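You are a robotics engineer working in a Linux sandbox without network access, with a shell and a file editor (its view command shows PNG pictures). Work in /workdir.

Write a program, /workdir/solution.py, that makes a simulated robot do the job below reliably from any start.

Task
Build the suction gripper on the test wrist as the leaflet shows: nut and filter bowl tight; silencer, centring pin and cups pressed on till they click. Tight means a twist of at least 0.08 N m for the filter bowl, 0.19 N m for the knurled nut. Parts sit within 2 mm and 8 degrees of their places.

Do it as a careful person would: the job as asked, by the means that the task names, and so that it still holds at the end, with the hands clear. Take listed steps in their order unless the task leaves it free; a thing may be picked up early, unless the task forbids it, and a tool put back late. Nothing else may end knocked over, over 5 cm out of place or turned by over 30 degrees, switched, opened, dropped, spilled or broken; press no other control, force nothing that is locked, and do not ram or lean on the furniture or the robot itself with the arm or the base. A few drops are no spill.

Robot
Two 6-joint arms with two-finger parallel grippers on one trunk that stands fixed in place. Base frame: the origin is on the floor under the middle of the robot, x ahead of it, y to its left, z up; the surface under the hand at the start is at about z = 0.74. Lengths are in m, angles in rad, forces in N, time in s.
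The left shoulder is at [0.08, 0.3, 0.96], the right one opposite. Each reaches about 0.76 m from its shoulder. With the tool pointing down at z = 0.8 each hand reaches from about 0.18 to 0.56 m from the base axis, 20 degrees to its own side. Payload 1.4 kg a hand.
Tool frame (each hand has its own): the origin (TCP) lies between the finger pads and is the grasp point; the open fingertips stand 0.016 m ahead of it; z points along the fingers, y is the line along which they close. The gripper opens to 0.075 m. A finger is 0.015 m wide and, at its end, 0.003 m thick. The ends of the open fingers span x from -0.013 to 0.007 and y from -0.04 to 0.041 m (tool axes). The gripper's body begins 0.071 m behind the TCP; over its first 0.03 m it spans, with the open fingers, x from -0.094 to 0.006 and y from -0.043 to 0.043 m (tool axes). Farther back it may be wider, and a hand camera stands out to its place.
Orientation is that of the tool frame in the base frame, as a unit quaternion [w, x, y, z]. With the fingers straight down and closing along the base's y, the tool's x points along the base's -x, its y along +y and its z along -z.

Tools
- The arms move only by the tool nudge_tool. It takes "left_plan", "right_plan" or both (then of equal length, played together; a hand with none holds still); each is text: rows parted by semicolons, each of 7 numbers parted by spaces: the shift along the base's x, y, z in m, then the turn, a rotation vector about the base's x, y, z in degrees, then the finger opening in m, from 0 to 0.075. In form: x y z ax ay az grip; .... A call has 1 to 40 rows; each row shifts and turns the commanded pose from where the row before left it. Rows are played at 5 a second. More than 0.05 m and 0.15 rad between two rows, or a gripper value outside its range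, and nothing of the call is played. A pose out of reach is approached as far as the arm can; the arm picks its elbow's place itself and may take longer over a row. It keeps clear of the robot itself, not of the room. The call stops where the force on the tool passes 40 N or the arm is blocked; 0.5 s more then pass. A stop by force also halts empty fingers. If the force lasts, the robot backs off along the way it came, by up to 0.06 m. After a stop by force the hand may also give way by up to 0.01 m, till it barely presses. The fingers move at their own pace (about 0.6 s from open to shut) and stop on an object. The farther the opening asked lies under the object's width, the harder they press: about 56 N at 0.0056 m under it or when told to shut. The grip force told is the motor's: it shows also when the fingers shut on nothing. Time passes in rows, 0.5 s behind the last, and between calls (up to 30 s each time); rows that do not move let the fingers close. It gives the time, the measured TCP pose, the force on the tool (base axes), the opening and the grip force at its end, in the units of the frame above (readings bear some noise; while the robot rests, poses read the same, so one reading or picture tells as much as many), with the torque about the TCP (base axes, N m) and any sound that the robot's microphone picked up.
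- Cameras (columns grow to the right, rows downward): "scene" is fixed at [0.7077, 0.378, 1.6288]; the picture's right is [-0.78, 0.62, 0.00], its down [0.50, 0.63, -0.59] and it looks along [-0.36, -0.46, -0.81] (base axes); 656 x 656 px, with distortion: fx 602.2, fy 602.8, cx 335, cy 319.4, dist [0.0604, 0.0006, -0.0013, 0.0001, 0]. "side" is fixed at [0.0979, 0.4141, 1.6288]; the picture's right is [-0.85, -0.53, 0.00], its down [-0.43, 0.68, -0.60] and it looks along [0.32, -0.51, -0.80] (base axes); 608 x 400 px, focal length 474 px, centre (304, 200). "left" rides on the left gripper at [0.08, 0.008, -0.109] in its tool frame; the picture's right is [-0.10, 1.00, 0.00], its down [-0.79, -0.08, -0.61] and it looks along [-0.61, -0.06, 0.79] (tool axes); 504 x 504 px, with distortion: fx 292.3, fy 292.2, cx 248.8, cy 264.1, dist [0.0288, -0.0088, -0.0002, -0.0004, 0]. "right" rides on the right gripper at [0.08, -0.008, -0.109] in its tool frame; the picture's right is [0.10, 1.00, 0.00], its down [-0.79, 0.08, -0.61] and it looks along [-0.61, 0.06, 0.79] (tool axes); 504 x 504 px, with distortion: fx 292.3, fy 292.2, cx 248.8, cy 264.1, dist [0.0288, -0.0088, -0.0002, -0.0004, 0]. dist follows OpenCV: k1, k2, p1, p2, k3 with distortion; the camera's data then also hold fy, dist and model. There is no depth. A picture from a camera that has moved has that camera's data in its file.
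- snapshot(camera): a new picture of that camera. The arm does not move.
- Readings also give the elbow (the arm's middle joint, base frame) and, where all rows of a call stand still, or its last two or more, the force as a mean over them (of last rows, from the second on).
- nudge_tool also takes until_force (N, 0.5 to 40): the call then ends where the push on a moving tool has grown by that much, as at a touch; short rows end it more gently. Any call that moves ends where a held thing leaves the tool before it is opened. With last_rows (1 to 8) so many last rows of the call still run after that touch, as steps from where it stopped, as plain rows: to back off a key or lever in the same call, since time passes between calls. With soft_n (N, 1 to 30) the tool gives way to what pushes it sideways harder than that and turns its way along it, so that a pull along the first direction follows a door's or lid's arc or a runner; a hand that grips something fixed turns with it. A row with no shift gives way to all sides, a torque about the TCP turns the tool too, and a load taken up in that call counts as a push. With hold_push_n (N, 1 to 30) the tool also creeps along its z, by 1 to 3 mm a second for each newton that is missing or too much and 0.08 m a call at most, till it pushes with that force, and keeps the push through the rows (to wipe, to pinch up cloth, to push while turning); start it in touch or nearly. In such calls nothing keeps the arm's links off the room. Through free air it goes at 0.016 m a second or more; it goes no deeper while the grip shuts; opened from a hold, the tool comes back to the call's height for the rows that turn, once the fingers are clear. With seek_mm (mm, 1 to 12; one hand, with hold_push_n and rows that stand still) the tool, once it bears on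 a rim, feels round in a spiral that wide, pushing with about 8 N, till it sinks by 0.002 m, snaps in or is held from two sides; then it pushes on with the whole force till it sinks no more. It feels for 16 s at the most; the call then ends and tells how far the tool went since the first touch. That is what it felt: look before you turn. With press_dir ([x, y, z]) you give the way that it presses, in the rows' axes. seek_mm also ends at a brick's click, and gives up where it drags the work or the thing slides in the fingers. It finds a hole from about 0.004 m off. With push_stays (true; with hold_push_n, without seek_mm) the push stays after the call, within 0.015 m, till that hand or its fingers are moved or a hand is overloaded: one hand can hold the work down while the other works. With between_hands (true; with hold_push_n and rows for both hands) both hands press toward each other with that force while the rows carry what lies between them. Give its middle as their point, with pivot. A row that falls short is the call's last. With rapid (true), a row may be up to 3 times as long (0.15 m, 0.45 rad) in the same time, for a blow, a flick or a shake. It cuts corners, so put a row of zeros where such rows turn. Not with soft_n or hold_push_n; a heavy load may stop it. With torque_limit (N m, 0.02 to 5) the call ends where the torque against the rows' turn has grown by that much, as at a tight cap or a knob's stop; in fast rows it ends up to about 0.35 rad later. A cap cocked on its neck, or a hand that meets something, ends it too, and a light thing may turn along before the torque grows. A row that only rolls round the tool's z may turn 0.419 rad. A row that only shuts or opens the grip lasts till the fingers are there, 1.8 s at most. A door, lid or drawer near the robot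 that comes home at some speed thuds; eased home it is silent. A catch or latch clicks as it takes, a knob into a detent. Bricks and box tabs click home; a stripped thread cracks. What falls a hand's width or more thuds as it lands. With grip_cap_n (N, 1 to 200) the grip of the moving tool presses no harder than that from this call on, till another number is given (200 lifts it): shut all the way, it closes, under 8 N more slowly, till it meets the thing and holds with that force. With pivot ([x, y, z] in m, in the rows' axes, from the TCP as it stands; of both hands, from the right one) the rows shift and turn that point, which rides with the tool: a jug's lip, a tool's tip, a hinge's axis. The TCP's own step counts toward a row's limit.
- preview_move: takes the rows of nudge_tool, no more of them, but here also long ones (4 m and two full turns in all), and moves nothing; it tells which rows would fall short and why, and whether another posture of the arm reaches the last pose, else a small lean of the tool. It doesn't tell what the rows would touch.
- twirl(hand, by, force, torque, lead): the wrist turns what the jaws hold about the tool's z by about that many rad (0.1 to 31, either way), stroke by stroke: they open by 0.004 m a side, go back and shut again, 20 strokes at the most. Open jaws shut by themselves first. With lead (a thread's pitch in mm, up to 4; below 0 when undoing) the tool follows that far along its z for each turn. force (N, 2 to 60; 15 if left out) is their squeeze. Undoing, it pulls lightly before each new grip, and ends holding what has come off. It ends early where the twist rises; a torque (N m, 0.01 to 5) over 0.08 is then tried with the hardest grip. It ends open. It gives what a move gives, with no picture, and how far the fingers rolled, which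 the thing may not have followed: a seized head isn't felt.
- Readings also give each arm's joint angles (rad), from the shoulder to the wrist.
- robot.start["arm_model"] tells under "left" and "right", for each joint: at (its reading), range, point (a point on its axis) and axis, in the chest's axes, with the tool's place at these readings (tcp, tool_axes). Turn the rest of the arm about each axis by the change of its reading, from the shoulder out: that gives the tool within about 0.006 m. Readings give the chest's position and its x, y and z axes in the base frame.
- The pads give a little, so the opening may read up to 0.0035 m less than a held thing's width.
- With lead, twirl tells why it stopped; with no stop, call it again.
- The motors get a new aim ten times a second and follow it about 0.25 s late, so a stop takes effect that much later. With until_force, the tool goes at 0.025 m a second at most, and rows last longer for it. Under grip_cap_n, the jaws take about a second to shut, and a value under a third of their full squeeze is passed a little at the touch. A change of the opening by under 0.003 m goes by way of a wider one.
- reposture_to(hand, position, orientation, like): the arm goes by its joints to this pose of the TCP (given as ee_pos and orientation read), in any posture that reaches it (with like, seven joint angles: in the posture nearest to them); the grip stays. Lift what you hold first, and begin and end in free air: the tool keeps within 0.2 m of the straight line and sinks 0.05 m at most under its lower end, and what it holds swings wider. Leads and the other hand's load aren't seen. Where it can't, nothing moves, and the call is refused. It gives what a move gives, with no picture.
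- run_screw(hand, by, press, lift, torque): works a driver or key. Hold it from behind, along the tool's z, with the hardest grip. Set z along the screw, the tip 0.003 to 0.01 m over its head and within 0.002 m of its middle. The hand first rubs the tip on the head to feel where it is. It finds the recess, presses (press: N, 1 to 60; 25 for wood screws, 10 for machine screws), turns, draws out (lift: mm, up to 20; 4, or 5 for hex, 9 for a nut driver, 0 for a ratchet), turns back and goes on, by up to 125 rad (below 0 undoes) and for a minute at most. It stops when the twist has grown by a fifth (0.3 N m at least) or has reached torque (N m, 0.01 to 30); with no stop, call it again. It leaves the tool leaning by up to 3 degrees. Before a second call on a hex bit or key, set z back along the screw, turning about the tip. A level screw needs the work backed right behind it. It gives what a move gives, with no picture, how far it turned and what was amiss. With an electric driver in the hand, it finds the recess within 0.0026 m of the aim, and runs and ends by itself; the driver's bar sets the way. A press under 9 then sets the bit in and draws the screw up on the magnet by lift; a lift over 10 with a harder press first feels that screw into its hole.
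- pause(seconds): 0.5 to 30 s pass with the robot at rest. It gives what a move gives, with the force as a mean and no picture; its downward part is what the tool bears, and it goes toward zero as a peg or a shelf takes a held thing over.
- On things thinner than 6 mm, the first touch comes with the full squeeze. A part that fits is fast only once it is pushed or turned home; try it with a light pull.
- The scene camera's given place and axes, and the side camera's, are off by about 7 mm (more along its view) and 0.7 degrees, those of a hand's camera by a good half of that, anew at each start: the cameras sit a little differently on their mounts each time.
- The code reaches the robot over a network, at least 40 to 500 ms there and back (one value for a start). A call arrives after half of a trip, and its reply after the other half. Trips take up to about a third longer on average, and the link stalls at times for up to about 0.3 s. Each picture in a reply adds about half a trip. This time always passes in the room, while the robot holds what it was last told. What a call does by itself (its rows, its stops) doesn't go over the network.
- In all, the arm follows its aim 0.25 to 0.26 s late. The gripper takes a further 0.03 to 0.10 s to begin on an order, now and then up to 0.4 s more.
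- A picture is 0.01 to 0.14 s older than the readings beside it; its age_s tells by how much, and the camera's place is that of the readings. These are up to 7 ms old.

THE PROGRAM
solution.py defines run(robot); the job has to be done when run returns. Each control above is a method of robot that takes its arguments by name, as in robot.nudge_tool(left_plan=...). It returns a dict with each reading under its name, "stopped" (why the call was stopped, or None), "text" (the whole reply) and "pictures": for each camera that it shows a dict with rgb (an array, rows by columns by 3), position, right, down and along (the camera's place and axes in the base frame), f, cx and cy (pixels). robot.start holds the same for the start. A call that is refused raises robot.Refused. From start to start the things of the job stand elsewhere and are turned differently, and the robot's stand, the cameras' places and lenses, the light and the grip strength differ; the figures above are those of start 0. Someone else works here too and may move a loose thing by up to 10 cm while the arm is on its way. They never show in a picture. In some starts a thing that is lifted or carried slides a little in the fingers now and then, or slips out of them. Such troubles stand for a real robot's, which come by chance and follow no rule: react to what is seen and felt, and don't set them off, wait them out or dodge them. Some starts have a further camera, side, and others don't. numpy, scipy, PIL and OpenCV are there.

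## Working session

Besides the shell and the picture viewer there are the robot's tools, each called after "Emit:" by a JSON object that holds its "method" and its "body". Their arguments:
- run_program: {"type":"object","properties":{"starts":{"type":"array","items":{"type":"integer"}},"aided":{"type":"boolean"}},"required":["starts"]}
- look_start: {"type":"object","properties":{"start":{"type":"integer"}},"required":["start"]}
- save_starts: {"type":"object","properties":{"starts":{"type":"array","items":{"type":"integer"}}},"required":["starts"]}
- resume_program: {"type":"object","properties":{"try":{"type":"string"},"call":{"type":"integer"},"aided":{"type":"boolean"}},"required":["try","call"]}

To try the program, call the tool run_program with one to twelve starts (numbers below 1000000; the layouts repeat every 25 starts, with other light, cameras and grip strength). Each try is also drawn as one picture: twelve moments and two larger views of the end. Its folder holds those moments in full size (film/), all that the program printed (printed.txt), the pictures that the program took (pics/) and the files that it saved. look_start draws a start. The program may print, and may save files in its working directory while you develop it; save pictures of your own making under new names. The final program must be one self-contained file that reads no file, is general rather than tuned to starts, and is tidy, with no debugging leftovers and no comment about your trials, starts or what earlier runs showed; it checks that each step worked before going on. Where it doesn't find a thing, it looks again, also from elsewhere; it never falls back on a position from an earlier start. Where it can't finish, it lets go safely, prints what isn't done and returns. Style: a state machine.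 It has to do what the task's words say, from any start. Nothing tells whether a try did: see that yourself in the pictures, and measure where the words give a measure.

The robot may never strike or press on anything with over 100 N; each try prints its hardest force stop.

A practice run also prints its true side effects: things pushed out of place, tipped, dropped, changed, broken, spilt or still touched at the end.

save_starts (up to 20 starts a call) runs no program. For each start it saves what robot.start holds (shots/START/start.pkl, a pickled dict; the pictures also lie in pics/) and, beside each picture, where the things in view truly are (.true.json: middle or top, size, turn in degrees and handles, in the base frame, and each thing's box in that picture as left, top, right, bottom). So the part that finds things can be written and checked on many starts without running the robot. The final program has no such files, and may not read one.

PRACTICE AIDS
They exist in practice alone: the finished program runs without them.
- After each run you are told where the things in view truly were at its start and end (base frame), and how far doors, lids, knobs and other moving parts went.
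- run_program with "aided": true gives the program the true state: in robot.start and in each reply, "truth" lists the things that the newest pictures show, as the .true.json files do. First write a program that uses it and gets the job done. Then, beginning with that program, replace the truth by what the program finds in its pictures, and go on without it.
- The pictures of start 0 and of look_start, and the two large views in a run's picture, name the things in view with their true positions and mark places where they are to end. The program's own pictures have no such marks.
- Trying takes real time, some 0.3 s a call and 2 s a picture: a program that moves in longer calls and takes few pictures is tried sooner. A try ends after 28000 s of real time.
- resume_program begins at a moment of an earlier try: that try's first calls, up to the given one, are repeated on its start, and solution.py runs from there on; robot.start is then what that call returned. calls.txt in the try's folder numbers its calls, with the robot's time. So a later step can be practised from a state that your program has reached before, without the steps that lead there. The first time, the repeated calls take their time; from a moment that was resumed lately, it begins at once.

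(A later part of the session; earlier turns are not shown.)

```bash
cd /workdir; cat src/85_skills.py
```

```text
# ---------------------------------------------------------------- handling

SEATED = spread((0.25, 0.25, 0.3), (0.2, 0.2, 0.7))
SEAT_SLACK = 2 * MM
GRASP_ERRORS = np.r_[1.8 * MM, 1.8 * MM, 1.3 * MM, 2.5 * DEG, 2.5 * DEG, 2.5 * DEG]
GATE_ERRORS = np.r_[0.55 * MM, 0.55 * MM, 2 * MM, 1.5 * DEG, 1.5 * DEG, 1.5 * DEG]
PECKS = np.array([(0, 0), (0, 0), (1, 0), (-1, 0), (0, 1), (0, -1), (1.8, 0), (-1.8, 0), (0.9, 1.5), (-0.9, -1.5)]) * MM
OVER_GATE, THROUGH_GATE = 3 * MM, 3.8 * MM


class Lost(Trouble):
    """The part isn't where it was thought to be."""


def nudge_of(part):
    """The covariance of a small step that a part on the table may have made."""
    return about(part.shape.middle * UP, in_own_axes(part.pose, spread((5, 5, 0.01), (0.01, 0.01, 8))))


def slide_of(part, size):
    """The covariance of a slide between the pads, which is mostly up or down."""
    upward, into_part = np.r_[part.pose[2, :3], 0, 0, 0] * 2 * size * MM, adjoint(inverse(part.local))
    step = about(PAD, spread(np.array([0.6, 0.4, 0.6]) * size, np.array([1, 3, 1]) * size))
    return into_part @ step @ into_part.T + np.outer(upward, upward) + spread(0.2, (0.3, 0.3, 1.5))


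class Bench(Cell):
    """The things that the hands can do. One arm works at a time, and the other is parked."""

    def __init__(self, robot):
        super().__init__(robot)
        self.arm, self.unseen, self.snags = self.arms[1], STUD_TOP * MM, []

    def obstacles(self, *without, further=()):
        return Obstacles(self.world, self.wrist, without, self.unseen, further, self.snags)

    def carrier_of(self, seat):
        return seat.base.part if seat.base else self.wrist

    def place_of(self, seat):
        carrier = self.carrier_of(seat)
        return carrier.pose @ seat.local if carrier else self.wrist.pose @ seat.nominal

    def unsettle(self):
        """The plates on the stud may have turned within their play."""
        for body in self.world.things():
            if body.seat and body.kind.period:
                body.doubt(spread((0.1, 0.1, 0), (0, 0, 0.7)))

    def travel(self, arm, pose, opening=None):
        if arm.hand.solve(pose)[1] < 0.02:
            raise Trouble("a place is out of reach")
        self.travel_to(arm, arm.hand.joints_for(pose), opening)

    def travel_to(self, arm, joints, opening=None):
        shortfall, stations = find_way(arm, self.obstacles(), joints, max(arm.opening, opening or 0))
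        if shortfall > 0.012:
            raise Trouble("there is no clear way")
        if stations:
            arm.follow(arm.legs(stations), grips=opening)

    def park(self, arm):
        joints = np.array([0.35 if arm.side == "right" else -0.35, -0.1, 1.95, 0.9, np.pi / 2, 0])
        if np.abs(arm.joints - joints).max() > 0.1:
            self.switch_to(arm)
            self.travel_to(arm, joints)

    def switch_to(self, arm):
        """A stop of one arm shifts the other's aim too, so that is set anew."""
        if arm is not self.arm:
            self.arm = arm
            arm.reset_aim()

    def use(self, arm):
        for other in self.arms:
            if other is not arm:
                self.park(other)
        self.switch_to(arm)

    def go_to_view(self, point, distance, turn=0.0, arms=None):
        """Brings a hand camera to bear on the point. Tells whether any can."""
        arms = arms or sorted(self.arms, key=lambda arm: arm is not self.arm)
        for further in (0, 0.04, 0.08):
            arm, pose = best_view(arms, self.obstacles(), point, distance + further, turn)
            if arm:
                self.use(arm)
                self.travel(arm, pose, 0.0)
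                return True
        return False

    def sight(self, part, search=False):
        """Looks at a part that should be at rest where it was last seen."""
        if self.look(self.arm, part, nudge_of(part), search=search) is False:
            raise Lost(f"the {part.kind.name} isn't where it was")

    def take(self, part, grasp):
        arm = self.arm
        arm.follow(arm.line(shifted(part.pose @ grasp, UP * 0.014)))
        self.sight(part)
        arm.follow(arm.line(part.pose @ grasp, 0.004))
        arm.trim(part.pose @ grasp, PAD, GRASP_ERRORS, 3)
        self.look(arm, part, nudge_of(part))
        arm.trim(part.pose @ grasp, PAD, 1.5 * GRASP_ERRORS, 2)
        if np.abs(arm.miss(part.pose @ grasp, PAD) / GRASP_ERRORS).max() > 2.5:
            raise Trouble(f"the hand doesn't get down to the {part.kind.name}")
        self.grip(part, grasp)
        self.lift()

    def grip(self, part, grasp):
        """Shuts the fingers, which centres the part between them and squares it to their pads."""
        arm = self.arm
        arm.relax(0.0)
        arm.span = span(part.kind, grasp)
        if not -5 * MM < arm.opening - arm.span < 3 * MM:
            raise Lost(f"the fingers missed the {part.kind.name}")
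        part.hand_over(arm.hand, np.zeros((6, 6)))
        part.doubt(in_own_axes(part.local, spread((0.3, 2, 0.3), (1.5, 0.5, 1.5))))
        across, own = part.local[1, :3], self.world.own(part)
        middle, squared = (UP * arm.span / 2, 0.0) if endwise(grasp) else (UP * part.kind.heights[0], 1.0)
        rates = [np.r_[across, np.cross(middle, across)] @ own, np.r_[0, 0, 0, squared * np.cross(UP, across)] @ own]
        self.world.measure(np.array(rates), -np.array([apply(part.local, middle)[1], squared * across[2]]),
                           np.diag([0.4 * MM, 0.6 * DEG]) ** 2)
        arm.semblance.follow(part, arm.camera)
        arm.load, arm.clicked = part, False

    def holds(self):
        return self.arm.load and self.arm.opening > self.arm.span - 5 * MM

    def check_load(self, also=()):
        """Looks how the load lies in the fingers now. Tells of it as see does."""
        arm, part = self.arm, self.arm.load
        if not self.holds():
            raise Lost(f"the {part.kind.name} has left the fingers")
        part.doubt(spread(0.3, 0.6) if arm.touching else spread(0.1, 0.15))
        there = self.look(arm, part, slide_of(part, 1), also)
        return self.see(arm, self.picture, part, slide_of(part, 3)) if there is False else there

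    def let_go(self, parent):
        arm, part = self.arm, self.arm.load
        arm.relax()
        part.hand_over(parent, spread(1, 2))
        arm.set_grip(min(WIDE_OPEN, arm.span + 2 * RELEASE_GAP))
        arm.load = None
        self.lift()

    def lift(self):
        """Takes the hand up, and a load off the stud; by the shoulder alone where the arm can't reach that."""
        arm, length = self.arm, CLEAR
        if arm.load:
            x, y, z = arm.load.pose[:3, 3] - self.wrist.pose[:3, 3]
            length = max(length, (STUD_TOP * MM + APPROACH - z) * (np.hypot(x, y) < 0.008))
        pose = shifted(arm.hand.pose, UP * length) if length > CLEAR else arm.clear_of(arm.hand.pose)
        if arm.hand.solve(pose)[1] < 0.02:
            arm.inch(SHOULDER * -2 * length, 6)
        else:
            arm.follow(arm.line(pose, 0.007))

    def set_down(self, goal):
        arm, part, table = self.arm, self.arm.load, self.world.table
        rest = inverse(table.pose) @ goal
        self.travel(arm, shifted(goal, UP * 0.025) @ inverse(part.local))
        for height, pace in ((0.006, 0.006), (-0.004, 0.002)):
            self.check_load()
            arm.follow(arm.line(shifted(table.pose @ rest, UP * height) @ inverse(part.local), pace), touching=height < 0)
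        self.check_load()
        self.let_go(table)
        part.visits = 0
        self.sight(self.place(part.kind, part.kind.settled(part.local), 2, part))


class Insertion:
    """Takes a held part down into its seat."""

    def __init__(self, bench, seat, goal):
        self.bench, self.arm, self.seat, self.part = bench, bench.arm, seat, bench.arm.load
        self.yaw = yaw_of(inverse(bench.place_of(seat)) @ goal)
        self.pressed = False
        if seat.kind.period:
            self.yaw -= wrap(self.yaw, seat.kind.period)

    @property
    def origin(self):
        """The seat's frame, taken down to the foot of the test wrist."""
        place = self.bench.place_of(self.seat)
        return frame(place[:3, 3] - UP * self.seat.height, yaw=yaw_of(place) + self.yaw)

    @property
    def offset(self):
        return base_step(self.origin, self.part.pose)

    @property
    def point(self):
        return self.part.local[:3, 3]

    @property
    def seated(self):
        x, y, z = self.offset[:3]
        return np.hypot(x, y) < SEAT_SLACK and z < self.seat.rest + SEAT_SLACK and (self.pressed or not self.seat.clicks)

    def assume(self, height, covariance):
        """Takes the part to be over its seat, at that height."""
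        local = self.seat.local @ frame(UP * (height - self.seat.height), yaw=self.yaw)
        self.part.put(self.bench.carrier_of(self.seat), local, covariance)

    def locate(self):
        """Looks for the part once it is let go: in its seat, or caught on the way there. Tells whether it was seen."""
        bench, seat = self.bench, self.seat
        self.assume(seat.rest, SEATED + spread((0, 0, 0.7), 0))
        if bench.look(bench.arm, self.part, spread(2, 3)) and (self.pressed or self.part.fit.support > PLAIN):
            return True
        for gate in seat.gates[seat.gates < STUD_TOP * MM]:
            self.assume(gate, spread(1.5, (2, 2, 8)))
            if bench.see(bench.arm, bench.picture, self.part) and self.part.fit.support > PLAIN:
                return True
        return False

    def tool(self, height, shift=(0, 0), yaw=0.0):
        return shifted(self.origin @ frame(UP * height, yaw=yaw), np.r_[shift, 0]) @ inverse(self.part.local)

    def look(self):
        if self.arm.touching:
            self.bench.unsettle()
        return self.bench.check_load([self.seat.base.part] if self.seat.base else [])

    def past(self, gate):
        """Looks whether the part is through the gate; if not, it is wiggled first."""
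        self.look()
        if self.offset[2] > gate - THROUGH_GATE:
            self.wiggle(5)
            self.look()
        if self.offset[2] > gate - THROUGH_GATE:
            self.arm.relax()
        return self.offset[2] < gate - THROUGH_GATE or self.seat.clicks and self.arm.clicked

    def run(self):
        self.bench.travel(self.arm, self.tool(self.seat.gates[0] + APPROACH))
        self.arm.clicked = False
        if self.look() is False:
            raise Trouble(f"the {self.part.kind.name} has shifted in the fingers")
        self.enter(self.seat.gates[0])
        for gate in self.seat.gates[1:]:
            self.pass_gate(gate)
        self.lower()
        self.press_home()
        self.pressed = True

    def enter(self, gate):
        """Lines the part up in free air and lowers it by the shoulder alone, which keeps to a known arc."""
        arm = self.arm
        for peck in PECKS:
            arm.follow(arm.line(self.tool(gate + OVER_GATE + MM), 0.003))
            self.look()
            arc = arm.chain.rates(arm.joints, self.part.pose[:3, 3])[:3, 1]
            outward = unit(arm.hand.pose[:2, 0] * -1)
            shift = peck @ np.array([outward, outward[::-1] * (-1, 1)]) + arc[:2] / arc[2] * (OVER_GATE + MM)
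            arm.trim(self.tool(gate + OVER_GATE, shift), self.point, GATE_ERRORS)
            arm.inch(SHOULDER * (gate - 2 * THROUGH_GATE - self.offset[2]) / arc[2], 5, touching=True)
            if self.past(gate):
                return
            arm.follow(arm.line(self.tool(gate + 0.012), 0.005))
        raise Trouble(f"the {self.part.kind.name} doesn't go on")

    def wiggle(self, force, radius=0.025):
        """Bears down and circles with the wrist."""
        arm = self.arm
        rates = arm.chain.rates(arm.joints, self.part.pose[:3, 3])
        middle = arm.joints + arm.sag(arm.joints) + arm.friction.lead(SHOULDER) - force * rates[2] / STIFFNESS
        angles = np.arange(16) * np.pi / 4
        circle_ = np.zeros((16, 6))
        circle_[:, 3], circle_[:, 4] = radius * np.cos(angles), radius * np.sin(angles)
        arm.play([middle, *(middle + circle_), middle, middle], touching=True)

    def pass_gate(self, gate):
        """Goes on down a pin that already guides the part, to where its turn must match too."""
        arm = self.arm
        for yaw in np.array([0, 0, 1.2, -1.2, 2.5, -2.5]) * DEG:
            arm.follow(arm.line(self.tool(gate + OVER_GATE, yaw=yaw), 0.005), touching=True)
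            self.look()
            arm.follow(arm.line(self.tool(max(gate - 2 * THROUGH_GATE, self.seat.height - MM), yaw=yaw), 0.002), force=2)
            if self.past(gate):
                return
        raise Trouble(f"the {self.part.kind.name} doesn't go down")

    def lower(self):
        """Lowers the part till something carries it."""
        rest, before = self.seat.loose, np.inf
        while rest + 2 * MM < self.offset[2] < before - 4 * MM:
            before = self.offset[2]
            self.arm.follow(self.arm.line(self.tool(max(before - 10 * MM, rest - MM)), 0.003), force=1)
            self.look()

    def press_home(self):
        """Presses ever harder, till the part is down and, if it is to click, has clicked."""
        arm, seat = self.arm, self.seat
        for force in (3, 6, 10, 14, 18, 23, 28)[:None if seat.clicks else 3]:
            arm.follow([arm.hand.joints_for(self.tool(self.offset[2] - 2 * MM))] * 4, force=force)
            self.look()
            down = self.offset[2] < seat.loose + SEAT_SLACK
            if arm.clicked if seat.clicks else down:
                return
            if not down and force <= 10:
                self.wiggle(force)
        if not down:
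            raise Trouble(f"the {self.part.kind.name} doesn't go home")
```

```bash
cd /workdir; cat src/90_job.py; cat dev/trace.py; cat dev/drops2.py
```

```text
# ---------------------------------------------------------------- the state machine

MOST_ATTEMPTS, MOST_SETBACKS, MOST_VIEWS = 30, 14, 90


class GiveUp(Exception):
    """The job can't be finished."""


class Job(Bench):
    """Each state is a method that does one step, checks it and returns the next state."""

    def __init__(self, robot):
        super().__init__(robot)
        self.seats, self.seat, self.part, self.move, self.insertion = leaflet(), None, None, None, None
        self.attempts, self.setbacks, self.views, self.trouble, self.regrasp = 0, 0, 0, None, False
        self.lookouts = [(y, turn) for turn in (0.0, 0.5, -0.5) for y in (-0.2, 0.1, -0.45, 0.35)]
        self.trials, self.tour, self.early = list(itertools.product(self.arms, (0.4, -0.4))), [], []

    def run(self):
        state = self.locate
        while state:
            try:
                state = state()
            except GiveUp as reason:
                print(f"Giving up: {reason}.")
                state = self.abandon
            except Exception as trouble:
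                self.trouble, state = trouble, self.recover

    # -- finding things

    def glance(self, point, distance, turn=0.0, arms=None):
        if self.go_to_view(point, distance, turn, arms):
            self.look(self.arm, search=True)

    def locate(self):
        """Looks from high up for the test wrist and the leaflet."""
        if self.lookouts and not self.bodies(BOARD):
            y, turn = self.lookouts.pop(0)
            self.glance(np.array([0.5, y, TABLE]), 0.4, turn)
            return self.locate
        if not self.wrist:
            raise GiveUp("the test wrist wasn't found")
        self.lookouts, self.unseen = [], 0.05
        self.trials.sort(key=lambda trial: trial[0] is not self.arm)
        return self.calibrate

    def calibrate(self):
        """Shows each arm the test wrist from two sides, which tells how far the arm is off its readings."""
        if not self.trials:
            return self.begin_survey
        arm, turn = self.trials.pop(0)
        self.glance(apply(self.wrist.pose, UP * 0.04), 0.28, turn, [arm])
        return self.calibrate

    def begin_survey(self):
        rows = [(x, y) for k, y in enumerate((0.11, 0.29, -0.07, -0.25)) for x in (0.11, -0.04, -0.19)[::(-1) ** k]]
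        points = [np.r_[self.wrist.pose[:2, 3] + row, TABLE] for row in rows]
        if self.hints:
            points.sort(key=lambda point: np.linalg.norm(point - self.hints[-1]))
        self.tour = [(point, turn) for turn in (0.0, 0.6, -0.6) for point in points]
        self.views, self.unseen = 0, 0.05
        return self.survey

    def survey(self):
        """Looks round until every part has been seen twice, or there is nowhere left to look."""
        unsure, self.views = self.unsure(), self.views + 1
        if self.views > MOST_VIEWS or not (unsure or self.missing() and (self.hints or self.tour)):
            self.hints, self.tour, self.unseen = [], [], 0.0
            self.early = [part for part in self.loose() if part.sure and (not stands(part.pose) or self.walled_in(part))]
            return self.choose
        if unsure:
            part = min(unsure, key=lambda part: np.linalg.norm((part.pose - self.arm.hand.pose)[:2, 3]))
            part.visits += 1
            turn = 0.4 * (-1) ** part.visits
            if part.right_way < 1 and abs(part.pose[2, 2]) < 0.5:
                axis, ray = part.pose[:2, 2], part.pose[:2, 3] - self.arm.chain.root[:2]
                turn = wrap(np.arctan2(*axis[::-1]) - np.arctan2(*ray[::-1]) + turn / 3, np.pi)
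            self.glance(apply(part.pose, part.shape.middle * UP), 0.22, turn)
        elif self.hints:
            self.glance(self.hints.pop(), 0.27)
        else:
            point, turn = self.tour.pop(0)
            self.toppled.update(self.missing() if turn else ())
            self.glance(point, 0.27, turn)
        return self.survey

    # -- deciding

    def open_seat(self, kind=None):
        """The next seat to be filled, of all or for a kind of part; of like ones, the farthest from the robot."""
        seats = [seat for seat in self.seats if not seat.done and kind in (None, seat.kind)]
        return max((seat for seat in seats if seat.kind is seats[0].kind), default=None,
                   key=lambda seat: round(self.place_of(seat)[0, 3] / 0.02))

    def walled_in(self, part):
        """Whether the growing gripper would keep the hand from the part."""
        if not self.open_seat(part.kind) or np.linalg.norm((part.pose - self.wrist.pose)[:2, 3]) > 0.25:
            return False
        last = max(k for k, seat in enumerate(self.seats) if seat.kind is part.kind)
        coming = [(seat.kind.shape, self.place_of(seat)) for seat in self.seats[:last] if not seat.part]
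        earlier = [other for other in self.loose() if PARTS.index(other.kind) <= PARTS.index(part.kind)]
        now, then = (Carry(self.arms, self.obstacles(*earlier, further=further), part).least() for further in ([], coming))
        return then > max(now + 1, 1.5 * EASY)

    def neighbours(self, parts):
        return [other for other in self.loose() if other not in parts and self.open_seat(other.kind) and any(
            np.linalg.norm((other.pose - part.pose)[:2, 3]) < 0.06 + part.shape.radius + other.shape.radius for part in parts)]

    def plan(self, part, may_seat=True):
        seat = self.open_seat(part.kind)
        goals = alike(part.kind, shifted(self.place_of(seat), UP * (seat.loose - seat.height)))
        return Carry(self.arms, self.obstacles(part), part).best(goals, seat.rise, may_seat and seat is self.seat)

    def choose(self):
        """Picks the next move: first what can't wait, then the part that is due, else what stands in its way."""
        self.seat, self.part, self.attempts = self.open_seat(), None, self.attempts + 1
        if not self.seat:
            return self.finish
        if self.attempts > MOST_ATTEMPTS:
            raise GiveUp(f"the {self.seat.kind.name} couldn't be fitted")
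        if self.seat.part:
            return self.screw
        if self.unsure() or self.hints and self.missing():
            return self.begin_survey
        due = self.loose(self.seat.kind)
        early = [part for part in self.loose() if part in self.early and self.open_seat(part.kind)]
        for part in early * (self.attempts < MOST_ATTEMPTS / 2) + due + self.neighbours(due):
            self.part, self.move = part, self.plan(part, stands(part.pose))
            if self.move.arm:
                return self.approach
        raise GiveUp(f"the {self.seat.kind.name} " + ("can't be reached" if due else "wasn't found"))

    # -- moving a part

    def approach(self):
        """Hovers over the part. If it isn't quite as it was thought to be, the move is planned anew."""
        part, move, before = self.part, self.move, self.part.local
        self.use(move.arm)
        self.travel(move.arm, shifted(part.pose @ move.grasp, UP * HOVER), move.opening)
        self.sight(part, search=bool(self.missing()))
        step = step_between(before, part.local)
        changed = np.linalg.norm(step[:3]) > 6 * MM or np.linalg.norm(step[3:6 if part.kind.period else 5]) > 5 * DEG
        return self.choose if changed else self.pick

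    def pick(self):
        self.regrasp = not stands(self.part.pose)
        self.take(self.part, self.move.grasp)
        return self.carry

    def carry(self):
        """Plans the way on with the part as it really lies in the fingers."""
        self.regrasp |= self.check_load() is False
        self.move = self.plan(self.part, not self.regrasp)
        if not self.move.arm:
            raise Trouble(f"there is no place for the {self.part.kind.name}")
        return self.insert if self.move.home else self.relay

    def relay(self):
        self.set_down(self.move.goal)
        self.early = [part for part in self.early if part is not self.part or not stands(part.pose)]
        return self.choose

    def insert(self):
        self.insertion = Insertion(self, self.seat, self.move.goal)
        self.insertion.run()
        return self.release

    def release(self):
        self.let_go(self.wrist)
        return self.check

    def check(self):
        """Makes sure that the part sits where it belongs, if need be from other sides. One that doesn't is taken anew."""
        seat, part, insertion, there = self.seat, self.part, self.insertion, False
        for turn in (None, 0.5, -0.5):
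            if turn is None or self.go_to_view(self.place_of(seat)[:3, 3], 0.22, turn):
                there = insertion.locate()
                if there and insertion.seated:
                    insertion.assume(max(insertion.offset[2], seat.height) if seat.torque else seat.height, SEATED)
                    part.seat, seat.part, self.part = seat, part, None
                    return self.screw if seat.torque else self.done
        part.hand_over(self.world.table, spread(0.5, 0.5))
        self.insertion = None
        if not there:
            raise Lost(f"the {part.kind.name} isn't in its seat")
        return self.choose

    def screw(self):
        Screwing(self, self.seat).run()
        return self.done

    def done(self):
        self.seat.done, self.attempts, self.setbacks, self.insertion, self.snags = True, 0, 0, None, []
        return self.choose

    # -- when something goes wrong

    def recover(self):
        """Gets the hand clear. A part that it still holds is tried once more, then taken anew; a lost one is sought."""
        arm, part, self.setbacks = self.arm, self.part, self.setbacks + 1
        if self.setbacks > MOST_SETBACKS:
            raise GiveUp(self.trouble)
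        if not isinstance(self.trouble, Lost):
            self.snags.append(arm.hand.pose)
        arm.relax()
        if self.holds() and arm.clicked and self.insertion and self.seat.clicks:
            self.insertion.pressed = True
            return self.release
        if self.holds():
            self.regrasp, self.insertion = self.regrasp or self.setbacks % 2 == 0, None
            self.lift()
            return self.carry
        if part and self.insertion and np.hypot(*self.insertion.offset[:2]) < 0.01:
            return self.release if arm.load else self.check
        self.insertion = None
        if arm.load or part and isinstance(self.trouble, Lost):
            self.forget(part)
            arm.load = self.part = None
        if arm.opening > 2 * MM and arm.grip == 0:
            arm.set_grip(min(arm.opening + 2 * RELEASE_GAP + 2 * MM, WIDE_OPEN))
        if self.wrist and arm.hand.pose[2, 3] < TABLE + 0.2:
            self.lift()
        return self.locate if self.lookouts else self.calibrate if self.trials else self.survey if self.tour else self.choose

    def abandon(self):
        """Puts down what is held and clears the hands."""
            if self.holds():
                self.lift()
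                move = self.plan(self.arm.load, False)
                if move.arm:
                    self.set_down(move.goal)
            if self.holds():
                pose = self.arm.hand.pose
                drop = apply(self.arm.load.pose, self.arm.load.shape.corners)[:, 2].min() - TABLE
                with contextlib.suppress(Stopped):
                    self.arm.follow(self.arm.line(shifted(pose, -UP * drop), 0.005), touching=True, until_force=12)
                self.let_go(self.world.table)
        return self.finish

    def finish(self):
        for arm in sorted(self.arms, key=lambda arm: arm is not self.arm):
                self.park(arm)
        undone = [seat.kind.name + " (not tight)" * bool(seat.part) for seat in self.seats if not seat.done]
        print("Not done: " + ", ".join(undone) if undone else "The suction gripper is built.")


def run(robot):
    Job(robot).run()
import sys as _sys
def mmdeg(v): return np.r_[v[:3]/MM,v[3:]/DEG]
def _nm(b): return b.kind.name.split()[-1][:4]
def overlay(cell,arm,pic,k=2):
    im=cv2.resize(pic.rgb[...,::-1],None,fx=k,fy=k,interpolation=cv2.INTER_CUBIC)
    for b in cell.world.things():
        pose=inverse(arm.camera.pose)@b.pose
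        if not pic.shows(apply(pose,b.shape.corners)).any(): continue
        P,T,W=visible_edges(pic,pose,[(b.shape,np.eye(4))],cell.screens(arm,b))
        for u in pic.project(apply(pose,P[W>0])): cv2.circle(im,tuple(np.round(((u+.5)*k-.5)*8).astype(int)),4,(0,255,0),-1,cv2.LINE_AA,3)
    return im[::-1,::-1]
def _state(arm):
    r=arm.reply; s=arm.side
    return '%s lag %s F %s T %s op %.1f/%d %s %s'%(s[0],((arm.aim-arm.joints)*1000).round().astype(int).tolist(),r[s+'_force'],r[s+'_wrist_torque'],r[s+'_opening']*1000,r[s+'_finger_force'],r['stopped'] or '',[l for l in r['text'].split('\n') if 'hear' in l] or '')
def _truth(part):
    T=[t for t in (REC.truth or []) if t['name']==part.kind.name]
    if not T: return ''
    c=apply(part.pose,part.kind.shape.middle*(0,0,1)); t=min(T,key=lambda t:np.linalg.norm(t['centre']-c))
    return 'true %s %s yaw %s tilt %s err %s'%(t['centre'],t['foot_top_z'],t['yaw'],t['tilt'],((c-t['centre'])*1000).round(1))
def _wrap(cls,name,after):
    f=getattr(cls,name)
    def g(self,*a,**k):
        r=None
        try: r=f(self,*a,**k); return r
        finally: after(self,r,*a,**k)
    setattr(cls,name,g)
_SEEN={}; _VIEWS=open('views.pkl','wb')
def _see(self,r,arm,pic,body,slip=None):
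    if r is not None: _SEEN[body]='%s:%s%.2f/%d/%d'%(_nm(body),'+' if r else '-',body.fit.support,body.fit.count,body.fit.surprise)
_wrap(Cell,'see',_see)
def _look(self,r,arm,part=None,*a,**k):
    import pickle
    log('  look',_SEEN.get(part,'?') if part else '',_SEEN.get(self.wrist,''),'%d/%d'%(sum('+' in v for v in _SEEN.values()),len(_SEEN)),*[v for b,v in _SEEN.items() if ':-' in v and b is not part and b is not self.wrist],_truth(part) if part else ''); _SEEN.clear()
    pickle.dump((REC.n,arm.side,arm.opening,arm.camera.pose,arm.hand.pose,[(b.kind.name,b.pose,b is part) for b in self.world.things()]),_VIEWS); _VIEWS.flush()
_wrap(Cell,'look',_look)
_wrap(Cell,'forget',lambda s,r,b:log('# forget',_nm(b),b.pose[:3,3].round(3).tolist(),b.sure))
def _disc(s,r,arm):
    for b in s.loose():
        if not b.sure and getattr(b,'_t',None) is not b.kind: b._t=b.kind; log('# new',_nm(b),b.pose[:3,3].round(3).tolist(),'tilt %d merit %.2f'%(lean_of(b.pose)/DEG,b.merit),_truth(b)[-38:])
        if b.sure: b._t=None
_wrap(Cell,'discover',_disc)
_wrap(Arm,'play',lambda s,r,aims,*a,**k:log('   ',_sys._getframe(2).f_code.co_name,_sys._getframe(3).f_code.co_name,len(aims),_state(s)))
_wrap(Screwing,'turn',lambda s,r,*a,**k:log('*',_nm(s.part),_sys._getframe(2).f_code.co_name,r,'left %.1f angle %d/%d twist %.2f'%(s.left/MM,s.angle/DEG,s.sweep/DEG,s.twist),'CLICK' if s.arm.clicked else ''))
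_wrap(Insertion,'look',lambda s,r:log('*',_nm(s.part),_sys._getframe(2).f_code.co_name if _sys._getframe(2).f_code.co_name!='past' else _sys._getframe(3).f_code.co_name+'?',r,mmdeg(s.offset).round(1),s.arm.reply[s.arm.side+'_force'],'CLICK' if s.arm.clicked else ''))
def _load(s,r,*a):
    p=s.arm.load; d=mmdeg(base_step(s._held,p.local)) if p and getattr(s,'_held',None) is not None else np.zeros(6)
    if p: s._held=p.local
    if np.abs(d/(1.5,1.5,1.5,3,3,3)).max()>1: log('# slid',_nm(p),d.round(1),r)
_wrap(Bench,'check_load',_load)
_wrap(Bench,'grip',lambda s,r,p,g:setattr(s,'_held',p.local))
def _move(s):
    m=s.move
    return '%s %s cost %.1f %s psi %d'%(_nm(s.part),'home' if m.home else 'aside',m.cost,m.arm.side,np.degrees(np.arctan2(-m.grasp[2,0],-m.grasp[2,2]))) if m and m.arm and s.part else ''
_wrap(Job,'choose',lambda s,r:log('===== choose',r and r.__name__,_move(s),s.part.pose[:3,3].round(3).tolist() if s.part else ''))
_wrap(Job,'carry',lambda s,r:log('===== carry',_move(s)))
_wrap(Job,'check',lambda s,r:log('===== check',r and r.__name__))
_wrap(Insertion,'locate',lambda s,r:log('* locate',r,mmdeg(s.offset).round(1)))
_wrap(Job,'begin_survey',lambda s,r:log('===== survey',[k.name for k in s.missing()]))
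_rec=Job.recover
def _recover(s):
    log('===== TROUBLE',s.trouble)
    if not isinstance(s.trouble,Trouble):
        import traceback; traceback.print_exception(s.trouble,file=LOG); log('===== BUG',repr(s.trouble)); print('BUG',repr(s.trouble)[:80])
    return _rec(s)
Job.recover=_recover
_wrap(Job,'abandon',lambda s,r:log('===== TROUBLE abandon'))
_wrap(Job,'finish',lambda s,r:log('===== finish',sum(x.done for x in s.seats)))
class Job(Job):
    """experiment: drop parts, and let the recovery stand them up"""
    def choose(self):
        d=self.__dict__
        rng=d.setdefault('rng',np.random.default_rng(int(abs(self.robot.start['truth'][0]['centre'][0]*1000+self.robot.start['truth'][1]['yaw']))))
        todo=d.setdefault('todo',list(DROPS))
        if self.attempts<14 and (self.unsure() or self.hints and self.missing() or any(p in self.early for p in self.loose())):
            r=super().choose()
            if r!=self.approach or self.part in self.early: return r
        if d.get('last'):
            k=d['last']; ps=self.loose(k); self.last=None
            if ps and self.go_to_view(d['spot'] if len(ps)>1 else ps[0].pose[:3,3],.3): self.look(self.arm)
            log('===== RESULT',k.name,'t %d attempts %d'%(REC.time-d['t0'],self.attempts),'missing',[m.name for m in self.missing()],'mine',[int(lean_of(p.pose)/DEG) for p in ps],'true',[t['tilt'] for t in REC.truth if t['name']==k.name])
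        self.setbacks=self.attempts=0; self.early=[]
        if not todo: return None
        ps=[p for p in self.loose(todo.pop(0)) if stands(p.pose) and p.sure]
        if not ps: return self.choose
        part=self.part=min(ps,key=lambda p:abs(p.pose[0,3]-.42)); self.seat=self.open_seat(part.kind)
        self.move=self.plan(part)
        if not self.move.arm: return self.choose
        self.approach(); self.take(part,self.move.grasp); arm=self.arm
        p=arm.hand.pose[:3,3]; to=np.r_[np.clip(p[0],.33,.45),p[1],p[2]+rng.choice([0.02,.04])]
        with contextlib.suppress(Trouble):
            self.travel(arm,frame(to,rotation(np.r_[rng.normal(size=2)*.3,0])@arm.hand.pose[:3,:3]))
        self.last,self.t0,self.spot=part.kind,REC.time,np.r_[part.pose[:2,3],TABLE]
        arm.set_grip(min(part.kind.width+.004,.075)); arm.set_grip(0.0)
        log('===== DROP',_nm(part)); raise Lost('dropped')
DROPS=[NUT,SILENCER,BOWL,CUP,PIN,CARTRIDGE,ELEMENT,STEM,NUT,SILENCER,CUP]
_wrap(Cell,'tell_ends',lambda s,r,pic,b:log('# ends',_nm(b),'lean %d way %.1f'%(lean_of(b.pose)/DEG,b.right_way)))
```

```bash
cd /workdir; for d in runs/027_start*; do echo "== $d"; grep -E "press_home.*CLICK|\? .*CLICK|tighten" $d/log.txt | awk '{print $1,$4,$5,$(NF-1),$NF}' | tr '\n' ';'; echo; grep -c "aside" $d/log.txt; tail -1 $d/log.txt; done; sed -n '/^520 /,/^533 /p' runs/027_start64/log.txt | cut -c1-220; ls runs/027_start64
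```

```text
== runs/027_start51
348 bowl tighten twist 0.21;349 bowl tighten twist 0.21;350 bowl tighten twist 0.26;351 bowl tighten twist 0.27;379 sile press_home 8.3] CLICK;698 nut tighten twist 0.07;699 nut tighten twist 0.03;700 nut tighten twist 0.08;731 nut tighten twist 0.38;732 nut tighten twist 0.34;733 nut tighten twist 0.37;764 pin press_home 13.6] CLICK;790 cup press_home 4.4] CLICK;815 cup press_home 2.0] CLICK;841 cup press_home 3.2] CLICK;867 cup enter? 3.5] CLICK;869 cup press_home 2.6] CLICK;
4
874 1688.0 ===== finish 18
== runs/027_start52
302 bowl tighten twist 0.10;303 bowl tighten twist 0.21;304 bowl tighten twist 0.26;305 bowl tighten twist 0.27;331 sile press_home 3.7] CLICK;668 nut tighten twist 0.04;669 nut tighten twist 0.10;670 nut tighten twist 0.10;707 nut tighten twist 0.38;708 nut tighten twist 0.39;709 nut tighten twist 0.36;741 pin press_home 8.7] CLICK;771 cup enter? 4.7] CLICK;773 cup press_home 4.5] CLICK;801 cup enter? 3.7] CLICK;803 cup press_home 2.4] CLICK;831 cup enter? 1.7] CLICK;833 cup press_home 1.9] CLICK;861 cup enter? 3.9] CLICK;863 cup press_home 4.3] CLICK;
6
870 2124.1 ===== finish 18
== runs/027_start57
413 bowl tighten twist 0.37;414 bowl tighten twist 0.54;415 bowl tighten twist 0.49;446 sile press_home 6.7] CLICK;840 nut tighten twist 0.05;841 nut tighten twist 0.06;842 nut tighten twist 0.09;859 nut tighten twist 0.43;860 nut tighten twist 0.42;861 nut tighten twist 0.42;897 pin press_home 13.1] CLICK;929 cup press_home 5.4] CLICK;976 cup enter? 3.7] CLICK;978 cup press_home 4.5] CLICK;1004 cup enter? 4.4] CLICK;1006 cup press_home 3.4] CLICK;1032 cup enter? 4.3] CLICK;1034 cup press_home 3.3] CLICK;
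9
1039 2141.4 ===== finish 18
== runs/027_start64
315 bowl tighten twist 0.18;316 bowl tighten twist 0.26;317 bowl tighten twist 0.37;375 sile press_home 3.3] CLICK;814 nut tighten twist 0.30;815 nut tighten twist 0.31;816 nut tighten twist 0.32;817 nut tighten twist 0.29;818 nut tighten twist 0.30;819 nut tighten twist 0.30;820 nut tighten twist 0.31;821 nut tighten twist 0.30;822 nut tighten twist 0.31;854 pin press_home 8.7] CLICK;882 cup enter? 8.6] CLICK;884 cup press_home 5.2] CLICK;920 cup enter? -1.4] CLICK;922 cup press_home 5.6] CLICK;960 cup enter? 5.5] CLICK;962 cup press_home 4.0] CLICK;986 cup enter? 2.7] CLICK;988 cup press_home 1.0] CLICK;
8
993 2363.6 ===== finish 18
520 1213.2   look stem:+0.49/152/3 wris:+0.54/258/5 5/6 mani:-0.34/40/0 true [0.601, -0.027, 0.762] [0.74, 0.785] yaw -110.0 tilt 0 err [-0.2 -0.2 -0.6]
521 1216.9     follow take 5 l lag [-3, 27, 2, -11, 10, -11] F [2.2, -1.0, 2.6] T [0.01, 0.15, -0.04] op 26.4/0  
522 1216.9   look stem:+0.52/153/1 wris:+0.52/259/5 5/6 mani:-0.32/50/0 true [0.601, -0.027, 0.762] [0.74, 0.785] yaw -110.0 tilt 0 err [-0.2 -0.1 -0.6]
523 1221.0     follow take 6 l lag [-5, 21, 14, -26, 9, 13] F [-4.4, 2.3, 1.7] T [0.0, 0.08, -0.06] op 26.4/0  
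524 1223.0     inch trim 5 l lag [-5, 19, 13, -15, -18, 11] F [2.3, -1.1, 1.6] T [0.09, -0.01, -0.02] op 26.4/0  
525 1225.1     inch trim 5 l lag [-5, -24, 16, 8, -10, -15] F [2.3, -1.4, -1.5] T [-0.04, -0.08, 0.05] op 26.4/0  
526 1227.1     inch trim 5 l lag [-4, -28, 12, 5, 13, -10] F [7.8, -4.2, -1.4] T [-0.07, 0.02, -0.01] op 26.4/0  
527 1227.1   look stem:+0.51/154/0 wris:+0.48/267/8 5/6 mani:-0.28/33/0 true [0.601, -0.027, 0.762] [0.74, 0.785] yaw -110.0 tilt 0 err [-0.2 -0.1 -0.6]
528 1231.0     inch trim 5 l lag [-4, -22, -4, 10, -17, -7] F [2.9, -2.3, -2.3] T [0.0, -0.01, 0.06] op 26.4/0  
529 1233.0     inch trim 5 l lag [-4, 27, -1, 25, -15, -10] F [-2.8, 1.4, 2.9] T [0.0, -0.05, 0.06] op 26.4/0  
529 1233.0 ===== TROUBLE the hand doesn't get down to the cup stem
530 1234.6     relax recover 3 l lag [-1, 6, -15, -3, -4, 0] F [-0.2, -0.3, -0.2] T [0.09, 0.04, 0.03] op 26.4/0  
531 1237.0     follow lift 7 l lag [-5, -38, -10, 17, -15, -8] F [1.9, -1.0, -2.3] T [-0.01, -0.1, 0.07] op 26.4/0  
531 1237.0 ===== choose approach stem home cost 3.6 left psi 40 [0.601, -0.027, 0.739]
532 1241.0     follow travel_to 3 l lag [5, -41, 29, -25, 14, 15] F [11.6, -5.2, -1.5] T [0.03, 0.08, -0.07] op 26.4/0  
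533 1241.0   look stem:+0.54/151/0 wris:+0.55/248/1 5/6 mani:-0.29/37/0 true [0.601, -0.027, 0.762] [0.74, 0.785] yaw -110.0 tilt 0 err [-0.2 -0.1 -0.6]
calls.txt
film
film.png
log.txt
pics
printed.txt
rec.pkl
solution.py
views.pkl
```

```bash
cd /workdir; grep -E "^\S+ \S+ \* nut (stroke|tighten)" runs/027_start64/log.txt | cut -c1-100 | tail -32; sed -n '/^806 /,/^824 /p' runs/027_start64/log.txt | grep -v "\* nut" | cut -c1-200
```

```text
719 1669.0 * nut stroke True left 6.6 angle 159/160 twist 0.08 
726 1685.9 * nut stroke True left 6.6 angle 0/160 twist 0.06 
727 1694.0 * nut stroke True left 6.1 angle 159/160 twist 0.05 
734 1710.8 * nut stroke True left 6.1 angle 0/160 twist 0.04 
735 1718.4 * nut stroke True left 5.6 angle 159/160 twist 0.10 
742 1736.2 * nut stroke True left 5.5 angle 0/160 twist 0.12 
743 1743.8 * nut stroke True left 5.0 angle 159/160 twist 0.09 
750 1761.8 * nut stroke True left 5.0 angle 0/160 twist 0.08 
751 1769.9 * nut stroke True left 4.5 angle 159/160 twist 0.09 
758 1787.7 * nut stroke True left 4.5 angle 0/160 twist 0.08 
759 1795.4 * nut stroke True left 3.9 angle 159/160 twist 0.09 
766 1812.5 * nut stroke True left 4.0 angle 1/160 twist 0.06 
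767 1820.2 * nut stroke True left 3.4 angle 159/160 twist 0.10 
774 1837.3 * nut stroke True left 3.4 angle 0/160 twist 0.06 
775 1845.0 * nut stroke True left 2.9 angle 158/160 twist 0.13 
782 1862.2 * nut stroke True left 2.9 angle 0/160 twist 0.08 
783 1869.8 * nut stroke True left 2.4 angle 158/160 twist 0.15 
790 1886.7 * nut stroke True left 2.4 angle 0/160 twist 0.10 
791 1897.1 * nut stroke True left 1.9 angle 159/160 twist 0.09 
798 1914.2 * nut stroke True left 1.9 angle 0/160 twist 0.07 
799 1922.2 * nut stroke True left 1.3 angle 158/160 twist 0.13 
806 1940.0 * nut stroke True left 1.4 angle 0/160 twist 0.05 
807 1948.5 * nut stroke True left 0.8 angle 158/160 twist 0.32 
814 1963.2 * nut tighten True left 0.8 angle 63/160 twist 0.30 
815 1965.2 * nut tighten True left 0.8 angle 65/160 twist 0.31 
816 1967.3 * nut tighten True left 0.7 angle 66/160 twist 0.32 
817 1969.3 * nut tighten True left 0.7 angle 67/160 twist 0.29 
818 1971.3 * nut tighten True left 0.7 angle 68/160 twist 0.30 
819 1973.4 * nut tighten True left 0.7 angle 70/160 twist 0.30 
820 1975.5 * nut tighten True left 0.7 angle 71/160 twist 0.31 
821 1977.6 * nut tighten True left 0.7 angle 72/160 twist 0.30 
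822 1979.7 * nut tighten True left 0.7 angle 73/160 twist 0.31 
806 1940.0     follow turn 4 r lag [7, 0, 4, -12, -11, -13] F [8.3, 4.5, 3.6] T [-0.2, 0.19, 0.05] op 23.6/56  
807 1948.5     follow turn 25 r lag [-10, 47, -28, 20, -24, -44] F [-6.7, -6.8, -0.1] T [0.17, 0.26, 0.32] op 23.6/55  
808 1950.1     relax release 3 r lag [-2, 13, -15, 1, 6, 12] F [-1.7, -1.7, 0.4] T [0.08, -0.1, 0.02] op 23.6/55  
809 1951.6     set_grip relax 1 r lag [-3, 13, -16, 2, 6, 10] F [1.0, 0.6, -0.2] T [-0.03, -0.03, -0.04] op 35.8/0  
810 1956.4     follow take_hold 13 r lag [6, 34, -34, 15, 14, 17] F [-7.8, -3.4, -1.2] T [0.01, -0.05, -0.1] op 35.8/0  
811 1956.4   look nut:+0.48/117/0 wris:+0.51/291/0 6/6 true [0.493, -0.053, 0.863] [0.852, 0.874] yaw 173.0 tilt 0 err [-1.1 -0.4 -0.1]
812 1959.8     relax take_hold 3 r lag [0, 17, -24, 8, 6, 5] F [-3.5, -0.8, -1.8] T [-0.04, -0.07, -0.02] op 35.8/0  
813 1961.2     set_grip relax 1 r lag [0, 17, -24, 6, 0, 6] F [-4.3, -1.3, 0.4] T [0.07, -0.02, -0.03] op 23.6/56  
814 1963.2     follow turn 5 r lag [-11, -4, 8, -1, -25, -30] F [8.1, 1.9, 2.7] T [0.04, 0.33, 0.3] op 23.6/55  
815 1965.2     follow turn 5 r lag [-12, -4, 7, -1, -27, -33] F [7.9, 1.9, 2.6] T [0.02, 0.28, 0.31] op 23.6/56  
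816 1967.3     follow turn 5 r lag [-13, -5, 9, -3, -31, -36] F [7.5, 1.2, 3.1] T [0.18, 0.09, 0.32] op 23.6/55  
817 1969.3     follow turn 5 r lag [-12, -7, 12, -6, -28, -33] F [7.6, 1.8, 1.3] T [0.06, 0.26, 0.29] op 23.6/56  
818 1971.3     follow turn 5 r lag [-11, -7, 12, -5, -25, -30] F [6.2, 1.3, 1.9] T [0.27, 0.12, 0.3] op 23.6/55  
819 1973.4     follow turn 5 r lag [-11, 0, -1, 8, -26, -31] F [8.3, 2.0, 3.0] T [0.06, 0.28, 0.3] op 23.6/55  
820 1975.5     follow turn 5 r lag [-11, 42, 19, -12, -26, -35] F [3.6, 0.4, 8.2] T [-0.04, 0.14, 0.31] op 23.6/55  
821 1977.6     follow turn 5 r lag [-11, -9, 17, -10, -25, -36] F [4.6, 1.8, 0.3] T [0.12, 0.2, 0.3] op 23.6/56  
822 1979.7     follow turn 5 r lag [-11, -6, 11, -3, -26, -35] F [7.4, 1.1, 2.6] T [0.16, 0.25, 0.31] op 23.6/56  
823 1981.2     relax release 3 r lag [-4, 12, -18, 3, 0, 7] F [-1.9, -1.5, -1.7] T [0.09, -0.05, -0.03] op 23.6/56  
824 1983.1     set_grip relax 1 r lag [-4, 12, -17, 2, 0, 7] F [0.2, 0.6, 0.4] T [-0.04, 0.0, 0.03] op 36.0/0  
```

```bash
cd /workdir; for d in runs/02[47]_start*; do echo "== $d $(grep -E '^\S+ \S+ \* nut stroke' $d/log.txt | awk '$10!~/^[0-9]\//{print $12}' | tail -14 | tr '\n' ' ') | $(grep -E '^\S+ \S+ \* nut tighten' $d/log.txt | awk '{print $12}' | tr '\n' ' ') grip $(grep -B1 -E '^\S+ \S+ \* nut tighten' $d/log.txt | grep -oE 'op [0-9.]+/[0-9]+' | tail -1)"; done
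```

```text
== runs/024_start33 0.08 0.08 0.07 0.14 0.12 0.07 0.04 0.07 0.05 0.09 0.03  | 0.07 0.10 0.08 0.11 0.08 0.12 0.07 0.11 0.43 0.43  grip op 23.7/58
== runs/024_start34 0.02 0.05 -0.03 0.07 0.08 0.10 0.07 0.09 0.08 0.06 0.20 0.03  | 0.08 0.05 0.07 0.09 0.07 0.10 0.10 0.13 0.07 0.09 0.06 0.09 0.06 0.07 0.08 0.05 0.05 0.11 0.07 0.06 0.08 0.07 0.08 0.07 0.47 0.39  grip op 24.0/54
== runs/024_start38 0.10 0.08 0.10 0.09 0.04 0.09 0.10 0.08 0.12 0.04 0.05 0.10 0.03 0.01  | 0.07 0.10 0.10 0.10 0.07 0.11 0.09 0.09 0.09 0.05 0.07 0.09 0.08 0.10 0.11 0.08 0.09 0.10 0.08 0.08 0.13 0.09 0.09 0.09 0.09 0.04 0.08 0.10 0.09 0.06 0.11 0.14 0.11 0.10 0.09 0.08 0.09 0.08 0.07 0.06 0.12 0.07 0.10 0.08 0.10 0.07 0.08 0.09 0.35 0.39 0.36 0.39 0.41 0.41 0.40 0.44 0.38 0.38 0.44 0.38 0.40 0.42 0.43 0.39 0.35 0.39 0.41  grip op 23.8/59
== runs/024_start41 0.08 0.07 0.05 0.08 0.08 0.07 0.05 0.06 -0.07 0.08 -0.04  | 0.09 0.06 0.07 0.07 0.10 0.02 0.05 0.06 0.05 0.04 0.03 0.05 0.07 0.04 0.06 0.10 0.09 0.05 0.04 0.06 0.07 0.05 0.08 0.06 0.08 0.09 0.09 0.09 0.07 0.06 0.05 0.05 0.42 0.46  grip op 23.8/56
== runs/024_start42  |  grip 
== runs/024_start45  |  grip 
== runs/024_start46  |  grip 
== runs/024_start47 0.10 0.05 0.07 0.05 0.10 0.07 0.12 0.08 0.07 0.07 0.08 0.10 0.09 0.33  | 0.06 0.08 0.09 0.09 0.06 0.07 0.10 0.08 0.29 0.34 0.37 0.35 0.31 0.40 0.36 0.38 0.43 0.42 0.43 0.39 0.43 0.48 0.45 0.46 0.45 0.44 0.46 0.46 0.43 0.47  grip op 23.9/58
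== runs/027_start51 0.06 0.07 0.09 0.06 0.01 0.03 0.09 0.08 0.07 0.12 0.02  | 0.07 0.03 0.08 0.38 0.34 0.37  grip op 23.9/51
== runs/027_start52 0.05 0.06 0.08 0.08 0.08 0.07 0.07 0.03 0.08 0.11 0.61  | 0.04 0.10 0.10 0.38 0.39 0.36  grip op 23.6/50
== runs/027_start57 0.12 0.08 0.03 0.13 0.05 0.09 0.11 0.10 0.07 0.09 0.39  | 0.05 0.06 0.09 0.43 0.42 0.42  grip op 23.7/50
== runs/027_start64 0.10 0.07 0.08 0.05 0.10 0.09 0.09 0.09 0.10 0.13 0.15 0.09 0.13 0.32  | 0.30 0.31 0.32 0.29 0.30 0.30 0.31 0.30 0.31  grip op 23.6/56
```

```bash
cd /workdir; cat dev/rec.py | head -70; cat dev/replay.py | head -50
```

```text
import pickle as _pk, time as _tm
np.set_printoptions(precision=2,suppress=True,linewidth=200)
CAP=globals().get('CAP',1450)
class Cap(BaseException): pass
class Recorder:
    def __init__(s,robot):
        s._r=robot; s.start=robot.start; s.Refused=robot.Refused; s.n=0; s.time=robot.start['time']; s.truth=robot.start.get('truth')
        s._f=open('rec.pkl','wb'); _pk.dump(('start',{},robot.start),s._f)
    def __getattr__(s,name):
        def call(**k):
            if s.n>CAP: raise Cap()
            r=getattr(s._r,name)(**k); s.n+=1; s.time=r.get('time',s.time); s.truth=r.get('truth',s.truth)
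            _pk.dump((name,k,r),s._f); s._f.flush(); return r
        return call
_run=run
def run(robot):
    global REC,LOG
    REC=robot if type(robot).__name__=='Replay' else Recorder(robot); LOG=open('log.txt','w'); t=_tm.process_time()
    try: _run(REC)
    except Cap: print('CAPPED')
    except Exception:
        import traceback; traceback.print_exc(file=LOG); print('CRASH',traceback.format_exc()[-200:])
    finally: print('calls',REC.n,'sim',REC.time,'cpu',round(_tm.process_time()-t)); LOG.close()
def log(*a):
    print(REC.n,REC.time,*a,file=LOG,flush=True)
import pickle,sys,os
def load(path):
    f=open(path+'/rec.pkl','rb'); out=[]
    try:
        while 1: out.append(pickle.load(f))
    except Exception: return out
class End(BaseException): pass
class Replay:
    replay=True
    class Refused(Exception): pass
    def __init__(s,path,upto=10**9):
        s.calls=load(path); s.start=s.calls[0][2]; s.n=0; s.time=0; s.truth=s.start.get('truth'); s.upto=upto
    def __getattr__(s,name):
        def call(**k):
            if s.n+1>=min(len(s.calls),s.upto+1): raise End('end')
            if s.calls[s.n+1][0]!=name: raise End(f'diverged at {s.n+1}')
            s.n+=1; r=s.calls[s.n][2]; s.time=r.get('time',s.time); s.truth=r.get('truth',s.truth); return r
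        return call
```

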